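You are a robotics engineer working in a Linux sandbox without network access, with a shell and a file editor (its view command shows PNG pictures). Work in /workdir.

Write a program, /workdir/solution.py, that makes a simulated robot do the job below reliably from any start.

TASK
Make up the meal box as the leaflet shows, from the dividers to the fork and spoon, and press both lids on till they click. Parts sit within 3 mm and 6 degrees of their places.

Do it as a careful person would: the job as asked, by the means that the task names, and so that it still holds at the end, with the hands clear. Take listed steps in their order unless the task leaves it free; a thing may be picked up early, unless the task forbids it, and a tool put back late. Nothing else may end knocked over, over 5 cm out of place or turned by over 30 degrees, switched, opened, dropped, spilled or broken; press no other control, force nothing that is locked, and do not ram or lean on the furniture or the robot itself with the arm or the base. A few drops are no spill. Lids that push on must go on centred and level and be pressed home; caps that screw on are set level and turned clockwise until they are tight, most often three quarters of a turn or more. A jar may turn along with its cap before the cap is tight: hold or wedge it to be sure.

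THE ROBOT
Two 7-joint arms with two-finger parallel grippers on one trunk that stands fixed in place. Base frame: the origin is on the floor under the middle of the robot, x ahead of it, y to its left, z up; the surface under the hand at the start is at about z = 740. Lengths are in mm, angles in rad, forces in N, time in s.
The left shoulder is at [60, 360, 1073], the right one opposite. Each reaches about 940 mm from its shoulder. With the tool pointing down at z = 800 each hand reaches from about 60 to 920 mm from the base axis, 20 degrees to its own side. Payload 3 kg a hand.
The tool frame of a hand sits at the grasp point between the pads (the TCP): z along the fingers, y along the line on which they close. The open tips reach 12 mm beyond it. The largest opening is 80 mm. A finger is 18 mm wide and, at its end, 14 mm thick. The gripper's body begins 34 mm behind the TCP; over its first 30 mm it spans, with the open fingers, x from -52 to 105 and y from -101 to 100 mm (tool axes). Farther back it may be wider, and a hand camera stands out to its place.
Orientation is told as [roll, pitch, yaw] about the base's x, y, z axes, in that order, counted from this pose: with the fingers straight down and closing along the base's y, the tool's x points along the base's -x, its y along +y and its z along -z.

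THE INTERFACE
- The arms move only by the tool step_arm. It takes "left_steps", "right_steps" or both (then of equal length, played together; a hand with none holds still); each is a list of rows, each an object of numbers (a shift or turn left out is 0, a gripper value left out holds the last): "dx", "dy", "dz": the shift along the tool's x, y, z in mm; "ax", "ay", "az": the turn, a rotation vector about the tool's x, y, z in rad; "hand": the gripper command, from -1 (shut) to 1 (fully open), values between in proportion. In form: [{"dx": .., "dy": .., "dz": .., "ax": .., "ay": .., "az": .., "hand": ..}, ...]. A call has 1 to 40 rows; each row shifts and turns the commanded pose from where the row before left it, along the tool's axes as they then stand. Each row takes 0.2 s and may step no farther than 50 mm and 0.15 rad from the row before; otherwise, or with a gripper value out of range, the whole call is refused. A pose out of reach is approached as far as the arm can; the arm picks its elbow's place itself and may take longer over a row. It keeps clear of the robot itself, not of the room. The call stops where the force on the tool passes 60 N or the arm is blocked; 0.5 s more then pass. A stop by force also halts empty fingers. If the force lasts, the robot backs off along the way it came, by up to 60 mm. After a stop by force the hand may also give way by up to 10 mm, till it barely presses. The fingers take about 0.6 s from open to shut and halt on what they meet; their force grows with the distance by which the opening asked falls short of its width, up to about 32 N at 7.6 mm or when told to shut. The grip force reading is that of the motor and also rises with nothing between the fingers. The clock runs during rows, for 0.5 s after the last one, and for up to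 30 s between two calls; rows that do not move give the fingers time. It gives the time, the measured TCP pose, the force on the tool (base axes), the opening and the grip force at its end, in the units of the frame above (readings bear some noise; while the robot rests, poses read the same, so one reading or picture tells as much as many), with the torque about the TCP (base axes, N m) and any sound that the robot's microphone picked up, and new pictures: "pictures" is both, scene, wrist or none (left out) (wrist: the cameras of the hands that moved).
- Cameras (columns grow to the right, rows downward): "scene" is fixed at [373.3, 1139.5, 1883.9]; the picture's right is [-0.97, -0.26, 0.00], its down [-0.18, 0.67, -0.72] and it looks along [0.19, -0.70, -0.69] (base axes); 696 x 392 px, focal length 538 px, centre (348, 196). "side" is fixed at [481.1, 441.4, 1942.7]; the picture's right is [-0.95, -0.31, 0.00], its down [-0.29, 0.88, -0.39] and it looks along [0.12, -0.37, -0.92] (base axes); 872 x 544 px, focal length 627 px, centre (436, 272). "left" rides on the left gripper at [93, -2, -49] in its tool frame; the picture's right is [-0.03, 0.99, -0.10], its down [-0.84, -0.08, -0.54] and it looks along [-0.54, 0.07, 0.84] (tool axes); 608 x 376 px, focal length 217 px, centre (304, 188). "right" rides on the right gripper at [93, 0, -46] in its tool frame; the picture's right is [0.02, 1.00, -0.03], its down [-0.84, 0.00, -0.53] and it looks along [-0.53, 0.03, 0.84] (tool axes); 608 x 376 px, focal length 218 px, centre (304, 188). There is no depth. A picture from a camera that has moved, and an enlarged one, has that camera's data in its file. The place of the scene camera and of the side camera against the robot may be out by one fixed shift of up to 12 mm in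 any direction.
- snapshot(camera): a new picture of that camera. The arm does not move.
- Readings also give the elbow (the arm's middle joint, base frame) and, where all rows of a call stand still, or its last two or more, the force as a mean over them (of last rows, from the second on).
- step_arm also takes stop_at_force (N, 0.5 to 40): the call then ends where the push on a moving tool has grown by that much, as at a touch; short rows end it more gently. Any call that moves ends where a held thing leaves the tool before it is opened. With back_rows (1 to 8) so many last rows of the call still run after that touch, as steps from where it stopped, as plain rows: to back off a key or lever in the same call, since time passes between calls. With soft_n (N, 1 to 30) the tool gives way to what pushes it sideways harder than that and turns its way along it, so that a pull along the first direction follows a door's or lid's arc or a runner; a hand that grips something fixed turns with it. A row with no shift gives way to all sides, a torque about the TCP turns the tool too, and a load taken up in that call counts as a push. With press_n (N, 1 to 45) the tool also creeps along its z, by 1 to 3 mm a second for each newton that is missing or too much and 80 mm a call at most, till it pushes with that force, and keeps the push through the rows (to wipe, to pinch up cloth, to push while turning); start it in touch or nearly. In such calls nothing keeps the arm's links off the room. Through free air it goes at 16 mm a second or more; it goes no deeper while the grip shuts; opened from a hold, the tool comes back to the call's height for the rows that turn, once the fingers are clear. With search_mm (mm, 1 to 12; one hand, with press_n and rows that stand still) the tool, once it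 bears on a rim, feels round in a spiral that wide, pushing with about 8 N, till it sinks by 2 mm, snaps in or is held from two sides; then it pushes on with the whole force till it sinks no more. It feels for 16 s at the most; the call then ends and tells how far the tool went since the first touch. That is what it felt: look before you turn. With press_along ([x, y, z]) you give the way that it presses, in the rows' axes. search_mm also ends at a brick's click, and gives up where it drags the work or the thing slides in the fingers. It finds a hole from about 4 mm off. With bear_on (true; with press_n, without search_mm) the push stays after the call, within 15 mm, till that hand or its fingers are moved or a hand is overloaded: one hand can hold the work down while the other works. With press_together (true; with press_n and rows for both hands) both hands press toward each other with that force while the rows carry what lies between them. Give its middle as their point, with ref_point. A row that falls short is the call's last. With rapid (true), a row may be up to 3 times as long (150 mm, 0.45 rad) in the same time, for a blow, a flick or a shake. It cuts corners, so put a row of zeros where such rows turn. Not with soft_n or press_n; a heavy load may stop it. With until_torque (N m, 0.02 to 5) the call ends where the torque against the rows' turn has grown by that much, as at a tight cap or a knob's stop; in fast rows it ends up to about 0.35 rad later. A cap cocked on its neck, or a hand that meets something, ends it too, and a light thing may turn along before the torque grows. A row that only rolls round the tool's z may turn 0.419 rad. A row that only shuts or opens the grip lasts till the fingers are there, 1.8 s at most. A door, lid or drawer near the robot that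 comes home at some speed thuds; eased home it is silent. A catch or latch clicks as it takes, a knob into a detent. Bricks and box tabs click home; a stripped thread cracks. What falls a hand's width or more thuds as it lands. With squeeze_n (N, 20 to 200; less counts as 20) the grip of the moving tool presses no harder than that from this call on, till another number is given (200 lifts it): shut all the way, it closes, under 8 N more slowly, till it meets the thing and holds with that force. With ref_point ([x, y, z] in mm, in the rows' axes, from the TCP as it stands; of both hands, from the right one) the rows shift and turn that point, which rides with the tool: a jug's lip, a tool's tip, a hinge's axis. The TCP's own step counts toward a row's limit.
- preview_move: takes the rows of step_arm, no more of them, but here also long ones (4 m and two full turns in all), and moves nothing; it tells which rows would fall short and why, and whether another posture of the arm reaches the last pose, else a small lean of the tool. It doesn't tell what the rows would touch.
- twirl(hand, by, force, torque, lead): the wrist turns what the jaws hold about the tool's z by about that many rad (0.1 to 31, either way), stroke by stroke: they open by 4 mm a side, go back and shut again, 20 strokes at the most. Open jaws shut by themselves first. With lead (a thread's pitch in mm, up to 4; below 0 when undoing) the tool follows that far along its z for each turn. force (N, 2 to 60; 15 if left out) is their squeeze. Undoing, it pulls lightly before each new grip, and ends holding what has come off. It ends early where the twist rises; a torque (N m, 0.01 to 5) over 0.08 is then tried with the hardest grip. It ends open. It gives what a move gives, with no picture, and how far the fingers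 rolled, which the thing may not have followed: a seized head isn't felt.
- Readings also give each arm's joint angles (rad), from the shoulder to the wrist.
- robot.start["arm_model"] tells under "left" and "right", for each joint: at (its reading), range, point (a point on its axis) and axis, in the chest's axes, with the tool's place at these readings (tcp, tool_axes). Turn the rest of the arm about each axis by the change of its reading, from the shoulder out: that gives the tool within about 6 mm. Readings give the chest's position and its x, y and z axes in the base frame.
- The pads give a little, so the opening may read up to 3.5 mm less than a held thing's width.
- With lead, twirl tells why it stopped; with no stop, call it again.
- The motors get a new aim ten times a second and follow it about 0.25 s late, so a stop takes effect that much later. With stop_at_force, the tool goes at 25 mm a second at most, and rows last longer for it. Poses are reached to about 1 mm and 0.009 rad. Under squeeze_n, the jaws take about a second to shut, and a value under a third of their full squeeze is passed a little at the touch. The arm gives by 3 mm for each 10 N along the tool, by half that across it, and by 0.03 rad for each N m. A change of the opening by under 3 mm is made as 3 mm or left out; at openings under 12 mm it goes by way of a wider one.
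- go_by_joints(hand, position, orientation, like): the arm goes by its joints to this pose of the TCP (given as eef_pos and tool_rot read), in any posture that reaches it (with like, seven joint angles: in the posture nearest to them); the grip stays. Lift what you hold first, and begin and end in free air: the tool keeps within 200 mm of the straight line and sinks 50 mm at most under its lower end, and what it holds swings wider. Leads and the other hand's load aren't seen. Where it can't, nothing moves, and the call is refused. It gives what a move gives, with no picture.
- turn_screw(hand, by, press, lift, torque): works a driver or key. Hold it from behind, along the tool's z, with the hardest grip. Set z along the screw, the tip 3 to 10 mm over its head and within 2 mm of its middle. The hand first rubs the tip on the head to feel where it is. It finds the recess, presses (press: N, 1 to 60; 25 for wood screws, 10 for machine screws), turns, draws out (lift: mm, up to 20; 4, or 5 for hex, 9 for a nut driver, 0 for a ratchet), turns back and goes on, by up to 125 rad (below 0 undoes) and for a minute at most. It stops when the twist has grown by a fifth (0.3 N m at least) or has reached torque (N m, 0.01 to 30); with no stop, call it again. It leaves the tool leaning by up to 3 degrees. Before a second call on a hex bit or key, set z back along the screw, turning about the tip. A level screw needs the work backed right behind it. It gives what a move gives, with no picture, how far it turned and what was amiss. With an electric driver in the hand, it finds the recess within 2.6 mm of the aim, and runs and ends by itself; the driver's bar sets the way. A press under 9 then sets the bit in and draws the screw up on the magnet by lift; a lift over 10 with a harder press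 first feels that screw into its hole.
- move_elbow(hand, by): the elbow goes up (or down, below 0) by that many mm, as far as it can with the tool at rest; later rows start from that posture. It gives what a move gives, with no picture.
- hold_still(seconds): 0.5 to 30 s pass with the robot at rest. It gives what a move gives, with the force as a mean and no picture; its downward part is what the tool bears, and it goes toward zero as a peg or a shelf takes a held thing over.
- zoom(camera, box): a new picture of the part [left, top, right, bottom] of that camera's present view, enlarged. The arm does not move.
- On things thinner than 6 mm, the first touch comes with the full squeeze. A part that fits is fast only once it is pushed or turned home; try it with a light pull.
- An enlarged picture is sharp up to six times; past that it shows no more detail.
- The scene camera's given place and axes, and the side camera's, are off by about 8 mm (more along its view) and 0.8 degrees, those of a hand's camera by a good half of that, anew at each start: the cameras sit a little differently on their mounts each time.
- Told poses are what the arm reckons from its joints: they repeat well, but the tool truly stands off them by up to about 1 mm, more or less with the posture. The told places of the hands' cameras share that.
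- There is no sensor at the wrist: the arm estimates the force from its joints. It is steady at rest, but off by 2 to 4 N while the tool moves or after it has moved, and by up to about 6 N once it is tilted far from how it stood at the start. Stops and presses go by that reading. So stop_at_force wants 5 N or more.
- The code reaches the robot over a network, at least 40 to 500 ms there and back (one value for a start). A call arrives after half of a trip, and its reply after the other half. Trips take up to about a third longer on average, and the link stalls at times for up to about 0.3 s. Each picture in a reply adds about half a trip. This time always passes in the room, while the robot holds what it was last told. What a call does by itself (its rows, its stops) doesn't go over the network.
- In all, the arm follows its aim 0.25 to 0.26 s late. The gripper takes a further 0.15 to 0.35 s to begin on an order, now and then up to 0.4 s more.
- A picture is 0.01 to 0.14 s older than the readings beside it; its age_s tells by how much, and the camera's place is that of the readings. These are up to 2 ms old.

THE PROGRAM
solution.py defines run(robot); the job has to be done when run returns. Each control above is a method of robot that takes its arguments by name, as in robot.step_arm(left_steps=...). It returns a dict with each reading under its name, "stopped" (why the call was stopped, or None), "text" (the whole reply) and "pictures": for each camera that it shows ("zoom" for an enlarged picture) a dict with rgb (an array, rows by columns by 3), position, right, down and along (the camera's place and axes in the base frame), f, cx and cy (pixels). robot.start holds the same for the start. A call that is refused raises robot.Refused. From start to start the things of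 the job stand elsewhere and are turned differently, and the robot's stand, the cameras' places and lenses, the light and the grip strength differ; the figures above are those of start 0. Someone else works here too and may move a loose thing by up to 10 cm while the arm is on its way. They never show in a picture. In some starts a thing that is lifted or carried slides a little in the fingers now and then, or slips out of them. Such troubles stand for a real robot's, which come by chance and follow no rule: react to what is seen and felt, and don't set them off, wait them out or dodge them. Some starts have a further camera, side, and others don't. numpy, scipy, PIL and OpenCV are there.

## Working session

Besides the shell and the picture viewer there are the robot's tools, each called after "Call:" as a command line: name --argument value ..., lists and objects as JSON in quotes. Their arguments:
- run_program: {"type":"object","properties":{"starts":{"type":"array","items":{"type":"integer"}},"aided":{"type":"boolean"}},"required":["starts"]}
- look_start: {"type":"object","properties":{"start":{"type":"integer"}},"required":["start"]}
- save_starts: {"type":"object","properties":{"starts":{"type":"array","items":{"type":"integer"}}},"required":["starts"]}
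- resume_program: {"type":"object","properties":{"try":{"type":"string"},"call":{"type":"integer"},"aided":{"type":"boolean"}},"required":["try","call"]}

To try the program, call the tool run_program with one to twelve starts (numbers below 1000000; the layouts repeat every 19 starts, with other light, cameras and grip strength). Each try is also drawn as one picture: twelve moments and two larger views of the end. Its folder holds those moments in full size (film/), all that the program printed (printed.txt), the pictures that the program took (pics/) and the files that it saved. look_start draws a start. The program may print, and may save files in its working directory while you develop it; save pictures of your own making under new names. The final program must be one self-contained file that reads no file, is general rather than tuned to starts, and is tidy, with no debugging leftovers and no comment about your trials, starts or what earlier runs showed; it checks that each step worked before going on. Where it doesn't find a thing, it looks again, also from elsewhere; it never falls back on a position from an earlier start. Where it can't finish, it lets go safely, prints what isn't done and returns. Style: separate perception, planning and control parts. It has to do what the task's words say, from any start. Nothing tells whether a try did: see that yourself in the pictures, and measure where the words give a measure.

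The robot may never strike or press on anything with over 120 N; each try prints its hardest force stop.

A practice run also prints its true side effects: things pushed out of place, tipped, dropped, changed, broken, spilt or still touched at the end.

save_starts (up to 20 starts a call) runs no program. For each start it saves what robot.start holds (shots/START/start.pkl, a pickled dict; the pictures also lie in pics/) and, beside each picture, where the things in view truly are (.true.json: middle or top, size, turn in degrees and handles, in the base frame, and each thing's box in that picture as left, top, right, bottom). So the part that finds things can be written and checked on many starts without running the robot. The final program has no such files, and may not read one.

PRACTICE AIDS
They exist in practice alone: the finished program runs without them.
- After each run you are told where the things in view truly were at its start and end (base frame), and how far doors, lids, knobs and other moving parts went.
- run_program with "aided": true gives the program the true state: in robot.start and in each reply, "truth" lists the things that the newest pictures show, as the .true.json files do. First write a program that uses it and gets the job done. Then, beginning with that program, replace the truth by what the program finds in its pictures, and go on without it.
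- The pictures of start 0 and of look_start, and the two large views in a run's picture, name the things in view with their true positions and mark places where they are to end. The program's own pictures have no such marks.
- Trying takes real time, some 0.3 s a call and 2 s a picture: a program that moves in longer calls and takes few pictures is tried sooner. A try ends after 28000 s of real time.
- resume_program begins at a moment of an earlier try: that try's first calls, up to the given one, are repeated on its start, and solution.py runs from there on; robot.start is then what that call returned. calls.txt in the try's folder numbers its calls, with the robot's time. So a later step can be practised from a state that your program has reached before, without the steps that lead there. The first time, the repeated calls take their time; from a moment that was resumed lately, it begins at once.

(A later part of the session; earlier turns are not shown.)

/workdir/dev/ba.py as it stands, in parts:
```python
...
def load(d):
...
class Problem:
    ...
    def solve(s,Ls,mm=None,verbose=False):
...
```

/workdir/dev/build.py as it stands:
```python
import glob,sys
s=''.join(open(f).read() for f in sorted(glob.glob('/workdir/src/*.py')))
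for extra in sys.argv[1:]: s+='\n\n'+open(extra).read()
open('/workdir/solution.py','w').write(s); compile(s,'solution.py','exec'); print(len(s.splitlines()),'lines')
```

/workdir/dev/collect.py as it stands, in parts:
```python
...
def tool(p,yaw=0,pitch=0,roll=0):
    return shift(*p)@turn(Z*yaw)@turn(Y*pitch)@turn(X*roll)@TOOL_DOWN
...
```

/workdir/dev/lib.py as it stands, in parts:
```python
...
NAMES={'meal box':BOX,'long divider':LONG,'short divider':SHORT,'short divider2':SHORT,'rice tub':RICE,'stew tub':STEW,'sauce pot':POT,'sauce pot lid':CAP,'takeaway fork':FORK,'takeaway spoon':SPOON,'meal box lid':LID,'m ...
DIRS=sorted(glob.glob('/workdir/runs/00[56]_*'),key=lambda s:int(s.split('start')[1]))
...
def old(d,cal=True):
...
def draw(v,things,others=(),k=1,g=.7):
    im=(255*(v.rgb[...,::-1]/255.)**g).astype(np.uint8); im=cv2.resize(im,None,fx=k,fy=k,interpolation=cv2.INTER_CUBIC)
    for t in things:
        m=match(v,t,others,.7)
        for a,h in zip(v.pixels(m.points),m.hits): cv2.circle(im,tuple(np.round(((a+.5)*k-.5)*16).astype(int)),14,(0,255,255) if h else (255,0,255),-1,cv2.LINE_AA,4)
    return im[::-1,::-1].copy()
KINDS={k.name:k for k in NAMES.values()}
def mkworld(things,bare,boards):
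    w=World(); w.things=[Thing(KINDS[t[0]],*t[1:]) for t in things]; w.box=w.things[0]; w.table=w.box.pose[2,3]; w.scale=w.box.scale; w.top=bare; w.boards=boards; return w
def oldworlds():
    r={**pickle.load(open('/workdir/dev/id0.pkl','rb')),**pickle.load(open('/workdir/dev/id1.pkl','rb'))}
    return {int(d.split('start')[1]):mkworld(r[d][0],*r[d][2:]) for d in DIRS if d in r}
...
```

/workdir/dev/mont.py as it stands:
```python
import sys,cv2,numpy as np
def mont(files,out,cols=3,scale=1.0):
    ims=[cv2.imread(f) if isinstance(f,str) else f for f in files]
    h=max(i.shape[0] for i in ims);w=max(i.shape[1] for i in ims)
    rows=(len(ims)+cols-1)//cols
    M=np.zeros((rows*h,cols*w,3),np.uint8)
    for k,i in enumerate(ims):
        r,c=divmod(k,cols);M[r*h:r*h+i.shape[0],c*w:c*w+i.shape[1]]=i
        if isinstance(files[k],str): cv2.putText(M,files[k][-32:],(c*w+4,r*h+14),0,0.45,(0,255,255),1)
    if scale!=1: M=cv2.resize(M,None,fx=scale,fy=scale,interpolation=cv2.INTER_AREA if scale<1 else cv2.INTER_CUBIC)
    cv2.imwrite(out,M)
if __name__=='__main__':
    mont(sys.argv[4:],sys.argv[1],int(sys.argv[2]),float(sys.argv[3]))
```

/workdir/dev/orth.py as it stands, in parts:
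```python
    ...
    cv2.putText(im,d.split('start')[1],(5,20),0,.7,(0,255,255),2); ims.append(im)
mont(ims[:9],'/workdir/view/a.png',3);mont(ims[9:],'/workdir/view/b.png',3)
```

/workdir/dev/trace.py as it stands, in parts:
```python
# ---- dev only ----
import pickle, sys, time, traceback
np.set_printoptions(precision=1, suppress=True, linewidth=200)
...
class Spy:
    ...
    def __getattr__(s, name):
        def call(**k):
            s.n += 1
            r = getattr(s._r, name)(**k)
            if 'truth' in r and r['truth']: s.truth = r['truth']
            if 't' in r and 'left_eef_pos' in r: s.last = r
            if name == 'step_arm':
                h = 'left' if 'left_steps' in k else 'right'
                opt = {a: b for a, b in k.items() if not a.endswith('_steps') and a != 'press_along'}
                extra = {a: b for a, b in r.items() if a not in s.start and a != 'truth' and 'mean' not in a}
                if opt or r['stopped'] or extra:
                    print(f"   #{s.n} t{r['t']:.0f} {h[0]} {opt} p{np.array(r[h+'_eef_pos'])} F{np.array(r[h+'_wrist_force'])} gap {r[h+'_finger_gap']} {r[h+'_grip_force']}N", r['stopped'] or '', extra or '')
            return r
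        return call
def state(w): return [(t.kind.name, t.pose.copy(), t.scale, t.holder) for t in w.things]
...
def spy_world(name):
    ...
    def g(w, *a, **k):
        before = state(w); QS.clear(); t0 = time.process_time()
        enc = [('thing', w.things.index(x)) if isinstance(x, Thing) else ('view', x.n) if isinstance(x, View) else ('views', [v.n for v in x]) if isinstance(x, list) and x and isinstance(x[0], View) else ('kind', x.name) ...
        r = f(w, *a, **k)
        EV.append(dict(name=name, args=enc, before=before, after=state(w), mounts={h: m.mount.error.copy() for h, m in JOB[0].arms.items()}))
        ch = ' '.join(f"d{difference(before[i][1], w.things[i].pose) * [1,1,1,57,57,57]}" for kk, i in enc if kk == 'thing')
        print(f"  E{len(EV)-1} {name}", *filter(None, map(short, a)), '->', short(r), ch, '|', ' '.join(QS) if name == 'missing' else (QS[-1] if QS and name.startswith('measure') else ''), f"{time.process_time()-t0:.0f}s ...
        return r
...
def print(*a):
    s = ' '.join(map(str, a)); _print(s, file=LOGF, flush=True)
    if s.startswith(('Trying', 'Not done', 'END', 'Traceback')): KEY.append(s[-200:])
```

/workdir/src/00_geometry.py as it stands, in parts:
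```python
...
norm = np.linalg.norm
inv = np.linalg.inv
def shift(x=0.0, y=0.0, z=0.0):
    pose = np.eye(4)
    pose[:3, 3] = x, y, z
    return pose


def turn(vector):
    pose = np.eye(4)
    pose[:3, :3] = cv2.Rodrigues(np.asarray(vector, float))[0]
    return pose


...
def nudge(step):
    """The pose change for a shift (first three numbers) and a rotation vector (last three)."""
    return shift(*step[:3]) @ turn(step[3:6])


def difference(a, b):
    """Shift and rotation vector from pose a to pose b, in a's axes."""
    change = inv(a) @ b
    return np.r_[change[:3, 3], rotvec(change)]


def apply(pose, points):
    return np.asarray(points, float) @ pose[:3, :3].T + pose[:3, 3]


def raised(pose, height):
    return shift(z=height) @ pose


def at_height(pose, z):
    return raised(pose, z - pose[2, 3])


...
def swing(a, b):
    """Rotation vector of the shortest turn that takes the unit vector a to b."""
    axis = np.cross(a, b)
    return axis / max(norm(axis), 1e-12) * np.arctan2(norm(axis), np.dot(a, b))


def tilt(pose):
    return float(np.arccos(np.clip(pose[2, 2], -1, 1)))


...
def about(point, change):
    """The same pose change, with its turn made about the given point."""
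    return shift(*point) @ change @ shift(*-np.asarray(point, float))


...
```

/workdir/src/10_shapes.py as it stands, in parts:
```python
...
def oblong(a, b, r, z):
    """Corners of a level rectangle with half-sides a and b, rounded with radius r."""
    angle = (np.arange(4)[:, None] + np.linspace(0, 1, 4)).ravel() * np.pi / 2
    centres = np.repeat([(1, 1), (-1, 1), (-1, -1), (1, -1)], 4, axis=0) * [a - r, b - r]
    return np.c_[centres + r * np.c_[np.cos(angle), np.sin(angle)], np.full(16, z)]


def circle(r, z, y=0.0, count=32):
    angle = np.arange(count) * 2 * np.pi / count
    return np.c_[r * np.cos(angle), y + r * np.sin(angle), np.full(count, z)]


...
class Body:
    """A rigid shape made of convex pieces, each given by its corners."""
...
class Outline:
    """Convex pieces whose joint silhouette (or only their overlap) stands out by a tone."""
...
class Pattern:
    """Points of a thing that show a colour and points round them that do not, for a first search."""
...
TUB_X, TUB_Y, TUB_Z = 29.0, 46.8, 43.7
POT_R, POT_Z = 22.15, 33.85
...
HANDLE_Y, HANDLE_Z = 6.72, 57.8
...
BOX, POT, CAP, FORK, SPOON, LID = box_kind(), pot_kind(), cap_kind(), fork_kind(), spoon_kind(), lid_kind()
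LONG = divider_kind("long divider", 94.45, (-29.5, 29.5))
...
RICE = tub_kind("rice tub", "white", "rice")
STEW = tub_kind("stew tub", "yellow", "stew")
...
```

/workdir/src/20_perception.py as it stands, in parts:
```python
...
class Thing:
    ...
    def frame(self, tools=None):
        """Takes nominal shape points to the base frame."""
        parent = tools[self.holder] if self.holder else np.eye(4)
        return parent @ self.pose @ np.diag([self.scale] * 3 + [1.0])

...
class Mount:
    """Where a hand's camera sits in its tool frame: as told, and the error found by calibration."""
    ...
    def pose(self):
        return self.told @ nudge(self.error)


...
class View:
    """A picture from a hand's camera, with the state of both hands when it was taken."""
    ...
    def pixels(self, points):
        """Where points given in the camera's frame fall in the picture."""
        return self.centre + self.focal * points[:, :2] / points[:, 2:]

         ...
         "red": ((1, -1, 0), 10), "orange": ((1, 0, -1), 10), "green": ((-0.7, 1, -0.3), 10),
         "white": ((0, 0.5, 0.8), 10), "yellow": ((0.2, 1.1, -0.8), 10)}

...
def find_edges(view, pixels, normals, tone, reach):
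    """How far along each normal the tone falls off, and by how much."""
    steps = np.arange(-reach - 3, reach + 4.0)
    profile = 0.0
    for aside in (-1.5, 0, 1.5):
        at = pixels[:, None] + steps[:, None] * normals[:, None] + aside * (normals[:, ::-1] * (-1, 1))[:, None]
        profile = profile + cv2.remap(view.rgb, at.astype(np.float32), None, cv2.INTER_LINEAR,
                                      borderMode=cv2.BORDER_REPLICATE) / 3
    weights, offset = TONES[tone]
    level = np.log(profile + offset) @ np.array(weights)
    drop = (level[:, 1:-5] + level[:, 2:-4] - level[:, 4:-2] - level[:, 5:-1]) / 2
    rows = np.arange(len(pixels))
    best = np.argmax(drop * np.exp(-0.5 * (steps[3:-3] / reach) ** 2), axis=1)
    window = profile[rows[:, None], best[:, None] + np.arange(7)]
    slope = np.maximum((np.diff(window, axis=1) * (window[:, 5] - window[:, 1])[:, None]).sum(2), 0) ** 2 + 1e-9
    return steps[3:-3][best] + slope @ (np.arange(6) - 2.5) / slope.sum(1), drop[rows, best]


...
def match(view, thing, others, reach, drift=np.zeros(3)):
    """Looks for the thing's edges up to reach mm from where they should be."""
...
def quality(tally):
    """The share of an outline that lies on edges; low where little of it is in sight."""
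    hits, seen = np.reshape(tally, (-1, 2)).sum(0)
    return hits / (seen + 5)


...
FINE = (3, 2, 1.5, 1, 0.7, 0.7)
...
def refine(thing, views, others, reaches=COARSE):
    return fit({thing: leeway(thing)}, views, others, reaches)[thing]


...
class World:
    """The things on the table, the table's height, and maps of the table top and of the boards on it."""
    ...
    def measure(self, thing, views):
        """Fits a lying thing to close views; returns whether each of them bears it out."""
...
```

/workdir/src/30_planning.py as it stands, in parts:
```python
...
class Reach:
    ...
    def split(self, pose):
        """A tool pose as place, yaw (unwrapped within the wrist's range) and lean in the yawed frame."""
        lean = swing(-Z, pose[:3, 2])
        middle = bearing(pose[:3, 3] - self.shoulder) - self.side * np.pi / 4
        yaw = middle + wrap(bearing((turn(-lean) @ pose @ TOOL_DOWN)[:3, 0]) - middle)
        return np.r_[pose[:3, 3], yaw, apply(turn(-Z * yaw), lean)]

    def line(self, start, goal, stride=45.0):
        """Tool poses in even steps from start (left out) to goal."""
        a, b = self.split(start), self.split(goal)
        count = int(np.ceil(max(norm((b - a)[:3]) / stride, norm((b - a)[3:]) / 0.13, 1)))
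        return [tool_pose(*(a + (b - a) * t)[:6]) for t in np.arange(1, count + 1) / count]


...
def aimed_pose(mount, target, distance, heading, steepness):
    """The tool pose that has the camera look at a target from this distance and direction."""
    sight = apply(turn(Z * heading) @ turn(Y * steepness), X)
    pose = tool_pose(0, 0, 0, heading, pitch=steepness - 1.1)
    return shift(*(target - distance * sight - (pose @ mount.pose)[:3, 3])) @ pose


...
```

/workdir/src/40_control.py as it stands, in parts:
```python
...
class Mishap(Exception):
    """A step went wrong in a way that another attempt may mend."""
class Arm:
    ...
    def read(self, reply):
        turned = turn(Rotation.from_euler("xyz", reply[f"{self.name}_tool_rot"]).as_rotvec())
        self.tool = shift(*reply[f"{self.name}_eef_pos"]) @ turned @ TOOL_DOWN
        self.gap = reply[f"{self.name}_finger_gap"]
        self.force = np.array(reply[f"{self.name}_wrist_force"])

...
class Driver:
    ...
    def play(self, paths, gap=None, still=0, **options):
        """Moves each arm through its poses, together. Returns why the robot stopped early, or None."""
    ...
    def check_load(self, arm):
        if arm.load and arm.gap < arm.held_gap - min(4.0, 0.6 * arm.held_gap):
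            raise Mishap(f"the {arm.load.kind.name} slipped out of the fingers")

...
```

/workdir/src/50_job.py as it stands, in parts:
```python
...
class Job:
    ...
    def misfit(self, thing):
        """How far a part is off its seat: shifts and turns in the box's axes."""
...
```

View /workdir/runs/008_start2/film.png

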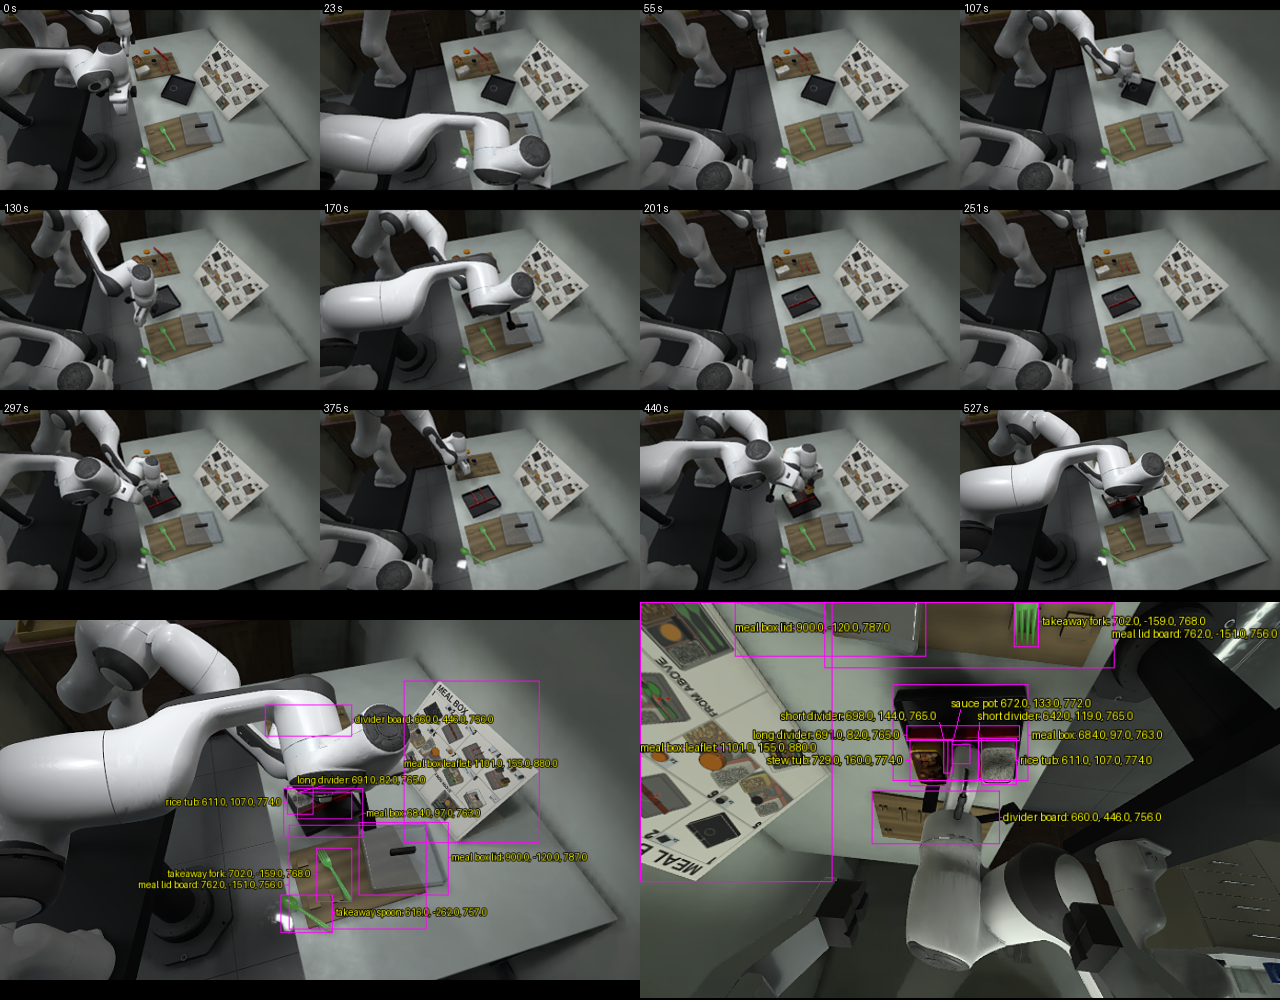

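```bash
cd /workdir; grep -m1 -o "stopped in row.*" runs/008_start2/trace.txt | cut -c1-420
python3 - <<'E'
p='/workdir/dev/trace.py'; s=open(p).read()
s=s.replace("and a != 'truth' and 'mean' not in a}","and a != 'truth' and 'mean' not in a and 'joints allow' not in a}")
a=s.index("                    print(f\"   #{s.n}"); b=s.index("            return r\n        return call")
s=s[:a]+"""                    print(f"   #{s.n} {h[0]}", *[f"{a[:5]}{b:.0f}" for a, b in opt.items()], f"z{r[h+'_eef_pos'][2]} F{np.array(r[h+'_wrist_force']).round().astype(int)} g{r[h+'_finger_gap']}", 'touch' if 'as much as was asked' in str(r['stopped']) else (r['stopped'] or ''), extra or '')
"""+s[b:]
s=s.replace("""s = ' '.join(map(str, a));""","""s = ' '.join(map(str, a)); s = s[:4] + re.sub(r'(?<=[ \\[]) +', '', s[4:]);""").replace("import pickle,","import re, pickle,")
s=s.replace("""f"{h/max(n,1):.2f}/{n:.0f}\"""","""f"{100*h/max(n,1):.0f}/{n:.0f}\"""").replace(""", f"{time.process_time()-t0:.0f}s")""",")")
open(p,'w').write(s)
p='/workdir/src/20_perception.py'; s=open(p).read()
s=s.replace('''"yellow": ((0.2, 1.1, -0.8), 10)}''','''"yellow": ((0.2, 1.1, -0.8), 10), "any": ((-0.4, 0.3, 1.0), 10)}''')
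s=s.replace('''    rows = np.arange(len(pixels))
''','''    if tone == "any":
        drop = np.minimum(np.abs(drop), 0.2 + 0.1 * np.abs(drop))
    rows = np.arange(len(pixels))
''')
open(p,'w').write(s)
E
cat >> dev/lib.py <<'E'
class Trace:
    def __init__(s,d):
        if not d.startswith('/'): d='/workdir/runs/'+d
        s.d=d; s.__dict__.update(pickle.load(open(d+'/trace.pkl','rb'))); s.mounts={h:Mount(m) for h,m in s.told.items()}
        for h,m in s.ev[-1]['mounts'].items(): s.mounts[h].error=m
    def view(s,n):
        f,c,h,tools,gaps,truth=s.views[n]; v=View(cv2.imread(glob.glob(f'{s.d}/pics/{n:03d}_*.png')[0])[...,::-1].copy(),f,c,h,s.mounts[h],tools,gaps); v.n=n; v.truth=truth; return v
    def event(s,i,when='before'):
        e=s.ev[i]; w=mkworld(e[when],s.top,s.boards) if e[when] else World()
        dec={'thing':lambda k:w.things[k],'view':s.view,'views':lambda l:[s.view(n) for n in l],'kind':KINDS.get,'raw':lambda x:x}
        return w,[dec[k](x) for k,x in e['args']]
    def pics(s,i,when='after'):
        w,a=s.event(i,when); vs=[v for x in a for v in (x if isinstance(x,list) else [x]) if isinstance(v,View)]
        ts=[t for t in a if isinstance(t,Thing)] or w.things
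        return [draw(v,ts,w.things) for v in vs]
E
cat > dev/show.py <<'E'
from lib import *
ims=[]
for a in sys.argv[2:]:
    d,*es=a.split(':'); t=Trace(d.replace('_','_start'))
    for e in es: ims+=t.pics(int(e))
mont(ims,'/workdir/view/a.png',4 if len(ims)>6 else 2 if len(ims)<5 else 3,float(sys.argv[1]))
E
cat > dev/shape.py <<'E'
from lib import *
W=oldworlds(); D=[]
cal={**pickle.load(open('id0.pkl','rb')),**pickle.load(open('id1.pkl','rb'))}
name=sys.argv[1]; K=NAMES[name]
def pot(q): return [Outline('dark',[circle(q[0],POT_Z),circle(q[1],POT_Z-q[2])],True),Outline('any',[np.vstack([circle(q[3],POT_Z),circle(q[4],q[5])])])]
def tub(q): return [Outline(K.outlines[0].tone,[oblong(q[0],q[1],q[2],TUB_Z)]),Outline('shade',[oblong(q[3],q[4],q[5],TUB_Z)])]
def lid(q): return [Outline('dark',[np.vstack([oblong(q[0],q[1],q[2],q[3]),oblong(q[0],q[1],q[2],57.8-q[4]),oblong(q[0]-q[4],q[1]-q[4],max(q[2]-q[4],.2),57.8)])])]
def cap(q): return [Outline('orange',[np.vstack([circle(q[0],0),circle(q[1],q[2]-q[3]),circle(q[1]-q[3],q[2])])])]
fn,q={POT:(pot,[21,20.8,3.5,22.15,20.3,0]),RICE:(tub,[29,46.8,11,26.2,44,8.2]),STEW:(tub,[29,46.8,11,26.2,44,8.2]),LID:(lid,[34.7,6.72,2.1,36.1,.5]),CAP:(cap,[25.6,25.6,12.35,1.5])}[K]; q=np.array(q,float)
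for d in DIRS:
    i=int(d.split('start')[1])
    if i not in W or i in(10,12,17): continue
    vs,mounts,th,s=old(d)
    for h in mounts: mounts[h].error=cal[d][1][h]
    t=next(t for t in W[i].things if t.kind is K); D.append((i,t,[v for v in vs if v.tag==name],W[i].things,th[name]))
    if th[name]['tilt']==0: t.pose=about(t.middle,turn(swing(t.pose[:3,2],Z)))@t.pose
def report():
    for i,t,vs,o,th in D:
        u=replace(t); r=refine(u,vs,[x for x in o if x is not t],FINE); print(i,(u.middle-th['centre']).round(1),round(np.degrees(tilt(u.pose))-th['tilt'],1),'q%.2f'%quality(r),end=' | ')
    print()
for it,reach in enumerate((3,3,2,2,1.5,1,1,1,.7,.7,.7)):
    H=np.eye(len(q))*.1; g=np.zeros(len(q))
    for i,t,vs,o,th in D:
        n=len(q); Hh=np.diag([0]*n+[.01]*3+([1e7,1e7] if th['tilt']==0 else [10,10])+[10.]); gg=np.zeros(n+6)
        for v in vs:
            for k,ol in enumerate(fn(q)):
                keep=K.outlines; K.outlines=[ol]; m=match(v,t,o,reach); K.outlines=keep
                if len(m.points)<3: continue
                def dist(x):
                    T=inv(v.camera)@t.frame()@nudge(x[n:]); ds=[]
                    for P in fn(q+x[:n])[k].pieces:
                        uv=v.pixels(apply(T,P)); E=ConvexHull(uv).equations; ds.append((v.pixels(m.points)@E[:,:2].T+E[:,2]).max(1))
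                    return np.max(ds,0)
                d0=dist(np.zeros(n+6)); J=np.array([(d0-dist(e*1e-3))/1e-3 for e in np.eye(n+6)]).T
                Hh+=J.T@(m.weights[:,None]*J); gg+=J.T@(m.weights*m.offsets)
        S=inv(Hh[n:,n:]); H+=Hh[:n,:n]-Hh[:n,n:]@S@Hh[n:,:n]; g+=gg[:n]-Hh[:n,n:]@S@gg[n:]; t.back=(S,gg[n:],Hh[n:,:n])
    dq=np.linalg.solve(H,g); q+=dq
    for i,t,*_ in D: t.pose=t.pose@nudge(t.back[0]@(t.back[1]-t.back[2]@dq))
print(name,q); K.outlines=fn(q); report()
E
cd dev; (python3 shape.py 'sauce pot'; python3 shape.py 'rice tub';python3 shape.py 'sauce pot lid') & (cd /workdir/dev; python3 shape.py 'meal box lid'; python3 shape.py 'stew tub'); wait
```

```text
stopped in row 21 (right hand): the force on the tool changed by as much as was asked; the commanded pose now lies on the row's line, as far along as the tool got {"right joints allow a turn about the tool's z of": [1.92, -4.189], 'stopped in row 21 (right hand)': "the force on the tool changed by as much as was asked; the commanded pose now lies on the row's line, as far along as the tool got"}
meal box lid [34.73  6.67  2.34 37.26  2.4 ]
0 [-0.1  1.2 -0.3] 0.3 q0.96 | 1 [ 0.6  0.2 -0.2] 0.0 q0.95 | 2 [-0.4 -0.1  0.2] 0.2 q0.96 | 3 [-0.2 -0.1 -0.6] 0.2 q0.94 | 4 [-0.8 -0.3  1.1] 0.9 q0.96 | 5 [0.2 1.1 0.9] 0.2 q0.96 | 6 [0.3 0.1 0.6] 0.2 q0.96 | 7 [-0.1  0.4  0.9] 0.1 q0.96 | 8 [-0.2 -2.6 -2.4] 0.8 q0.65 | 9 [-0.5 -0.4 -0.1] 0.2 q0.96 | 11 [ 0.2  0.2 -0. ] 0.3 q0.96 | 14 [-0.2  0.2  0.8] 0.1 q0.96 | 
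sauce pot [20.98 21.07  3.29 22.11 19.58  1.68]
0 [0.5 0.1 0.5] 0.2 q0.94 | 1 [ 0.1 -1.   0.7] 0.2 q0.94 | 2 [-0.  -0.4 -0.1] 0.1 q0.97 | 3 [-0.6 -1.1 -0.4] 0.2 q0.98 | 4 [ 0.  -0.  -0.1] 0.0 q0.97 | 5 [-0.4  0.2 -0.6] 0.1 q0.96 | 6 [-0.1  0.1 -0.3] 0.3 q0.94 | 7 [ 0.1  0.5 -1.5] 0.0 q0.89 | 8 [ 0.1  0.5 -0.7] 0.0 q0.95 | 9 [-0.2  0.5 -0.3] 0.0 q0.89 | 11 [-0.1 -0.3 -0.1] 0.1 q0.95 | 14 [ 0.2 -0.2  0. ] 0.1 q0.99 | 
stew tub [28.78 46.58 11.45 27.11 44.01 10.72]
0 [-0.   0.5  0.1] 0.2 q0.97 | 1 [-0.2 -0.7  0.1] -0.3 q0.96 | 2 [ 0.4 -0.1 -0.7] 0.1 q0.97 | 3 [-0.4 -0.2 -0. ] 0.1 q0.98 | 4 [-0.  -0.1  0.5] 0.0 q0.97 | 5 [ 0.5  0.2 -0.5] 0.1 q0.97 | 6 [-0.1  0.1 -0.1] 0.2 q0.95 | 7 [ 0.   0.2 -0.4] 0.1 q0.93 | 8 [-0.   0.1 -0. ] 0.1 q0.96 | 9 [ 0.  -0.5 -0.3] 0.1 q0.97 | 11 [-0.2 -0.5 -0.7] 0.1 q0.98 | 14 [-0.2 -0.4 -0.1] 0.1 q0.95 | 
rice tub [28.78 46.62 11.48 27.15 44.06 10.77]
0 [0.2 0.4 0.3] 0.2 q0.97 | 1 [-0.6 -0.6  0.5] 0.1 q0.98 | 2 [ 0.8 -0.1 -0.9] 0.0 q0.94 | 3 [ 0.2  0.2 -0.2] 0.2 q0.92 | 4 [-0.  -0.5  0.3] 0.0 q0.90 | 5 [-0.2  0.  -0.4] 0.1 q0.94 | 6 [ 0.5 -0.1 -0.1] 0.1 q0.92 | 7 [-0.4 -0.1 -0.5] 0.1 q0.93 | 8 [ 0.2 -0.4 -0.3] 0.0 q0.91 | 9 [0.5 0.5 0.1] 0.2 q0.98 | 11 [ 0.2 -0.4 -0.2] 0.0 q0.95 | 14 [ 0.2  0.3 -0.2] 0.0 q0.85 | 
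sauce pot lid [25.57 25.62 12.5   1.46]
0 [-0.5  0.4  0.2] 0.0 q0.98 | 1 [ 0.3 -1.1  0.7] 0.6 q0.99 | 2 [ 0.4  0.4 -1. ] 0.4 q0.96 | 3 [-0.5 -1.1 -1.4] 0.3 q0.98 | 4 [ 0.6 -0.2 -0.4] 0.2 q0.99 | 5 [-0.3 -0.3 -0.9] 0.5 q0.98 | 6 [ 0.1  0.6 -0.1] 0.6 q0.98 | 7 [-0.3  0.2 -0.5] 0.2 q0.98 | 8 [ 0.1  0.2 -0.1] 0.9 q0.98 | 9 [-0.3  0.  -0.5] 0.6 q0.98 | 11 [-0.4 -0.5 -1.1] 0.4 q0.94 | 14 [-0.  -0.1 -0.7] 0.5 q0.98 | 
```

```bash
cd /workdir; cat > dev/ed.py <<'E'
"""tiny patch helper: ed(file)(old,new)"""
import glob
class ed:
    def __init__(s,n): s.p=(glob.glob(f'/workdir/src/*{n}*.py') or glob.glob(f'/workdir/dev/{n}.py'))[0]
    def __call__(s,a,b):
        t=open(s.p).read(); assert t.count(a)==1,(t.count(a),a); open(s.p,'w').write(t.replace(a,b)); return s
    def between(s,a,b,new):
        t=open(s.p).read(); assert t.count(a)==1,(t.count(a),a); i=t.index(a); j=t.index(b,i+1) if b else len(t); open(s.p,'w').write(t[:i]+new+t[j:]); return s
E
cd dev; python3 - <<'E'
from ed import ed
e=ed('shapes')
e("FLOOR = 3.0","FLOOR = 4.2")("29.0, 46.8, 43.7","28.8, 46.6, 43.7")("25.6, 12.35","25.6, 12.5")
e("oblong(TUB_X, TUB_Y, 11, TUB_Z)","oblong(TUB_X, TUB_Y, 11.5, TUB_Z)")("oblong(TUB_X - 2.8, TUB_Y - 2.8, 8.2, TUB_Z)","oblong(27.15, 44.05, 10.75, TUB_Z)")
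e("circle(20.3, 0)])","circle(19.6, 1.7), circle(18, 0)])")("circle(20.8, POT_Z - 3.5)","circle(21.05, POT_Z - 3.3)")
e('''Body([shell]), [sauce], Pattern("sauce", 3, on, circle(26, 33, count=16)), folds=0)''','''Body([shell]), [sauce, Outline("any", [shell])],
                Pattern("sauce", 3, on, circle(26, 33, count=16)), folds=0)''')
e("handle = np.vstack([oblong(34.7, HANDLE_Y, 2.1, z) for z in (36.1, HANDLE_Z)])","handle = np.vstack([oblong(34.7 - inset, HANDLE_Y - inset, 2.5 - inset, z)\n                        for inset, z in ((0, 37.2), (0, HANDLE_Z - 2.4), (2.3, HANDLE_Z))])")
e=ed('control')
e.between("        for arm in self.arms.values():\n            arm.read(reply)","    def set_gap",'''        for arm in self.arms.values():
            arm.read(reply)
            if arm in paths and reply["stopped"]:
                arm.aim = arm.tool
        return reply["stopped"]

    def move(self, routes, stride=45.0, gap=None, still=0):
        """Moves arms through free air along their routes."""
        paths = {}
        for arm, route in routes.items():
            stops = [arm.aim] + list(route)
            paths[arm] = [pose for a, b in zip(stops, stops[1:]) if not np.allclose(a, b)
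                          for pose in arm.reach.line(a, b, stride)] or route
        stopped = self.play(paths, gap, still)
        if not stopped and any(arm.lag > 5 for arm in routes):
            stopped = self.play({arm: [] for arm in routes}, still=3)
        short = [arm for arm in routes if stopped or arm.lag > 5]
        for arm in short:
            arm.aim = arm.tool
        for arm in routes:
            self.check_load(arm)
        if short:
            raise Mishap(f"the {short[0].name} arm did not get through ({stopped or 'it fell short'})")

    def settle(self, arm, pose, stride=15.0):
        """Goes straight to a pose and, once at rest, takes out any error that remains."""
        self.move({arm: [pose]}, stride, still=3)
        if arm.lag > 1.1:
            self.play({arm: [pose @ nudge(0.7 * difference(arm.tool, pose))]}, still=2)
            arm.aim = pose

    def feel(self, arm, way, force=8.0, stride=2.5):
        """Shifts the tool by way (base axes) unless it meets something first; returns how much of the way is left."""
        start, length = arm.aim, norm(way)
        count = max(1, int(np.ceil(length / stride)))
        stopped = self.play({arm: [shift(*(way * (k + 1) / count)) @ start for k in range(count)]}, stop_at_force=force)
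        gone = (arm.tool - start)[:3, 3] @ way / length
        if stopped:
            arm.aim = shift(*(way * gone / length)) @ start
        self.check_load(arm)
        return length - gone

    def press(self, arm, force, seconds=2.0):
        """Bears straight down with this force."""
        start = arm.aim
        self.play({arm: []}, still=int(seconds * 5), press_n=force, press_along=(-arm.aim[2, :3]).tolist())
        arm.aim = at_height(start, arm.tool[2, 3])

''')
e('''    @property
    def rest(self):''','''    @property
    def lag(self):
        """How far the tool is from its aim; a turn counts by what it does 100 mm out."""
        error = difference(self.aim, self.tool)
        return max(norm(error[:3]), 100 * norm(error[3:]))

    @property
    def rest(self):''')
e('''        self.play({arm: []}, gap, still=3, squeeze_n=force)
        for _ in range(3):
            before = arm.gap
            if abs(before - gap) < 0.7:
                break
            self.play({arm: []}, still=1)
            if abs(arm.gap - before) < 0.3:
                break
''','''        self.play({arm: []}, gap, still=4, squeeze_n=force)
''')
e=ed('planning')
e.between("    for heading, distance in itertools.product(np.arange(24)","        own = apply",'''    for heading, distance in itertools.product(np.arange(24) * np.pi / 12, (340, 400)):
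        sight = apply(turn(Z * heading), X)
        pose = aimed_pose(mount, target, distance, heading, 0.6)
''')
e("cost = distance / 300 - 2 * abs(sight @ tool[:3, 1])","cost = distance / 300 + 3 * abs(abs(sight @ tool[:3, 0]) - 0.65)")
e=ed('job')
s=open(e.p).read().replace("still=1)","still=2)"); open(e.p,'w').write(s)
e('''        clicked = self.driver.press(arm, 45)
        self.driver.move({arm: [raised(pose, 30)]}, 12)
        return clicked
''','''        self.driver.press(arm, 45 if thing.kind in (CAP, LID) else 25)
        self.driver.move({arm: [raised(pose, 30)]}, 12)
''')
e("        if thing.kind in (CAP, LID):\n            self.press_home","        if thing.kind in (CAP, LID, LONG):\n            self.measure(thing, arm, arm.reach.split(arm.aim)[3])\n            print('MISFIT', thing.kind.name, self.misfit(thing) * [1, 1, 1, 57, 57, 57])\n            self.press_home")
e("        print(thing.kind.name,","        print('MISFIT', thing.kind.name,")
E
cd ..; python3 dev/build.py dev/trace.py
```

```text
1749 lines
```

Call:
run_program --starts '[0,2,4]' --aided true

```text
start 0: the program ran to its end; ended at 446 s after 244 calls; force stops 0; side effects: none; picture: runs/009_start0/film.png
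truly, at the start (base frame, mm): meal box middle [695.0, -69.0, 755.0], turned -15.0 degrees; long divider middle [903.0, 163.0, 761.0], turned -97.0 degrees; short divider middle [837.0, 213.0, 761.0], turned 77.0 degrees; short divider middle [786.0, 215.0, 761.0], turned 98.0 degrees; rice tub middle [700.0, 270.0, 771.0], turned -153.0 degrees; stew tub middle [655.0, 162.0, 771.0], turned 42.0 degrees; sauce pot middle [774.0, 347.0, 766.0], turned 79.0 degrees; takeaway fork middle [652.0, -331.0, 764.0], turned -87.0 degrees; takeaway spoon middle [526.0, -354.0, 745.0], turned -104.0 degrees; sauce pot lid middle [661.0, 408.0, 752.0], turned -113.0 degrees; meal box lid middle [782.0, -345.0, 778.0], turned 98.0 degrees; meal lid board middle [709.0, -332.0, 749.0], turned -96.0 degrees
truly, at the end (base frame, mm): meal box middle [696.0, -23.0, 755.0], turned -6.0 degrees; long divider middle [694.0, -39.0, 756.0], turned -6.0 degrees; short divider middle [845.0, 211.0, 750.0], turned 82.0 degrees; short divider middle [782.0, 209.0, 750.0], turned 100.0 degrees; rice tub middle [710.0, 265.0, 771.0], turned -152.0 degrees; stew tub middle [668.0, 156.0, 771.0], turned 43.0 degrees; sauce pot middle [782.0, 343.0, 766.0], turned 80.0 degrees; takeaway fork middle [652.0, -331.0, 764.0], turned -87.0 degrees; takeaway spoon middle [526.0, -354.0, 745.0], turned -104.0 degrees; sauce pot lid middle [663.0, 407.0, 751.0], turned -109.0 degrees; meal box lid middle [782.0, -345.0, 778.0], turned 98.0 degrees; meal lid board middle [709.0, -332.0, 749.0], turned -96.0 degrees; divider board middle [792.0, 256.0, 748.0], turned -98.0 degrees
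Trying again: the left arm did not get through (it fell short).
Trying again: the right arm did not get through (it fell short).
Trying again: the right arm did not get through (it fell short).
Trying again: the right arm did not get through (it fell short).
Trying again: the left arm did not get through (it fell short).
empt(self.fit_part, thing)
 ~~~~~~~~~~~~^^^^^^^^^^^^^^^^^^^^^^
 File "solution.py", line 1656, in attempt
 raise Unfinished("the attempts are used up")
<run_path>.Unfinished: the attempts are used up

END t 445.6 calls 244 views 70 cpu 54

start 2: the program ran to its end; ended at 508 s after 239 calls; force stops 0; side effects: none; picture: runs/009_start2/film.png
truly, at the start (base frame, mm): meal box middle [812.0, 186.0, 763.0], turned 63.0 degrees; long divider middle [709.0, 565.0, 770.0], turned -57.0 degrees; short divider middle [755.0, 415.0, 770.0], turned 100.0 degrees; short divider middle [704.0, 407.0, 770.0], turned 100.0 degrees; rice tub middle [564.0, 361.0, 780.0], turned -63.0 degrees; stew tub middle [525.0, 473.0, 780.0], turned -145.0 degrees; sauce pot middle [652.0, 461.0, 774.0], turned -159.0 degrees; takeaway fork middle [702.0, -159.0, 768.0], turned 116.0 degrees; takeaway spoon middle [616.0, -262.0, 757.0], turned 143.0 degrees; sauce pot lid middle [595.0, 621.0, 754.0], turned -11.0 degrees; meal box lid middle [900.0, -120.0, 787.0], turned 3.0 degrees; divider board middle [660.0, 446.0, 756.0], turned -80.0 degrees; meal lid board middle [762.0, -151.0, 756.0], turned -77.0 degrees
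truly, at the end (base frame, mm): meal box middle [693.0, 98.0, 763.0], turned 23.0 degrees; long divider middle [699.0, 81.0, 765.0], turned 22.0 degrees; short divider middle [755.0, 415.0, 770.0], turned 100.0 degrees; short divider middle [704.0, 407.0, 770.0], turned 100.0 degrees; rice tub middle [564.0, 361.0, 780.0], turned -63.0 degrees; stew tub middle [525.0, 473.0, 780.0], turned -145.0 degrees; sauce pot middle [652.0, 461.0, 774.0], turned -159.0 degrees; takeaway fork middle [702.0, -159.0, 768.0], turned 116.0 degrees; takeaway spoon middle [616.0, -262.0, 757.0], turned 143.0 degrees; sauce pot lid middle [595.0, 621.0, 754.0], turned -11.0 degrees; meal box lid middle [900.0, -120.0, 787.0], turned 3.0 degrees; meal lid board middle [762.0, -151.0, 756.0], turned -77.0 degrees; divider board middle [660.0, 446.0, 756.0], turned -80.0 degrees; meal box leaflet middle [1101.0, 155.0, 880.0], turned -69.0 degrees
Trying again: the left arm did not get through (it fell short).
Trying again: the right arm did not get through (it fell short).
Trying again: the left arm did not get through (it fell short).
Trying again: the right arm did not get through (it fell short).
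Trying again: the right arm did not get through (it fell short).
empt(self.fit_part, thing)
 ~~~~~~~~~~~~^^^^^^^^^^^^^^^^^^^^^^
 File "solution.py", line 1656, in attempt
 raise Unfinished("the attempts are used up")
<run_path>.Unfinished: the attempts are used up

END t 507.6 calls 239 views 70 cpu 55

start 4: the program ran to its end; ended at 402 s after 232 calls; force stops 0; side effects: none; picture: runs/009_start4/film.png
truly, at the start (base frame, mm): meal box middle [790.0, 76.0, 755.0], turned -121.0 degrees; long divider middle [863.0, 360.0, 752.0], turned 98.0 degrees; short divider middle [763.0, 389.0, 761.0], turned 113.0 degrees; short divider middle [725.0, 370.0, 761.0], turned 119.0 degrees; rice tub middle [561.0, 265.0, 769.0], turned -85.0 degrees; stew tub middle [565.0, 367.0, 769.0], turned 87.0 degrees; sauce pot middle [679.0, 483.0, 765.0], turned -92.0 degrees; takeaway fork middle [693.0, -247.0, 765.0], turned 95.0 degrees; takeaway spoon middle [638.0, -366.0, 757.0], turned 101.0 degrees; sauce pot lid middle [576.0, 445.0, 755.0], turned -43.0 degrees; meal box lid middle [871.0, -329.0, 774.0], turned -157.0 degrees; divider board middle [668.0, 388.0, 749.0], turned -71.0 degrees; meal lid board middle [763.0, -250.0, 750.0], turned -86.0 degrees
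truly, at the end (base frame, mm): meal box middle [726.0, 65.0, 755.0], turned -121.0 degrees; long divider middle [712.0, 73.0, 756.0], turned -121.0 degrees; short divider middle [763.0, 389.0, 761.0], turned 113.0 degrees; short divider middle [725.0, 370.0, 761.0], turned 119.0 degrees; rice tub middle [561.0, 265.0, 769.0], turned -85.0 degrees; stew tub middle [565.0, 367.0, 769.0], turned 87.0 degrees; sauce pot middle [679.0, 483.0, 765.0], turned -92.0 degrees; takeaway fork middle [693.0, -247.0, 765.0], turned 95.0 degrees; takeaway spoon middle [638.0, -366.0, 757.0], turned 101.0 degrees; sauce pot lid middle [576.0, 445.0, 755.0], turned -43.0 degrees; meal box lid middle [871.0, -329.0, 774.0], turned -157.0 degrees; divider board middle [668.0, 388.0, 749.0], turned -71.0 degrees; meal lid board middle [763.0, -250.0, 750.0], turned -86.0 degrees; meal box leaflet middle [1092.0, 228.0, 873.0], turned -103.0 degrees
Trying again: the left arm did not get through (it fell short).
Trying again: the left arm did not get through (it fell short).
Trying again: the left arm did not get through (it fell short).
Trying again: the left arm did not get through (it fell short).
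Trying again: the left arm did not get through (it fell short).
empt(self.fit_part, thing)
 ~~~~~~~~~~~~^^^^^^^^^^^^^^^^^^^^^^
 File "solution.py", line 1656, in attempt
 raise Unfinished("the attempts are used up")
<run_path>.Unfinished: the attempts are used up

END t 402.2 calls 232 views 70 cpu 51
```

```bash
cd /workdir && wc -l src/* && ls runs | tail -10
```

```text
   98 src/00_geometry.py
  240 src/10_shapes.py
  497 src/20_perception.py
  367 src/30_planning.py
  148 src/40_control.py
  319 src/50_job.py
 1669 total
006_start4
006_start5
006_start6
006_start7
006_start8
006_start9
008_start2
009_start0
009_start2
009_start4
```

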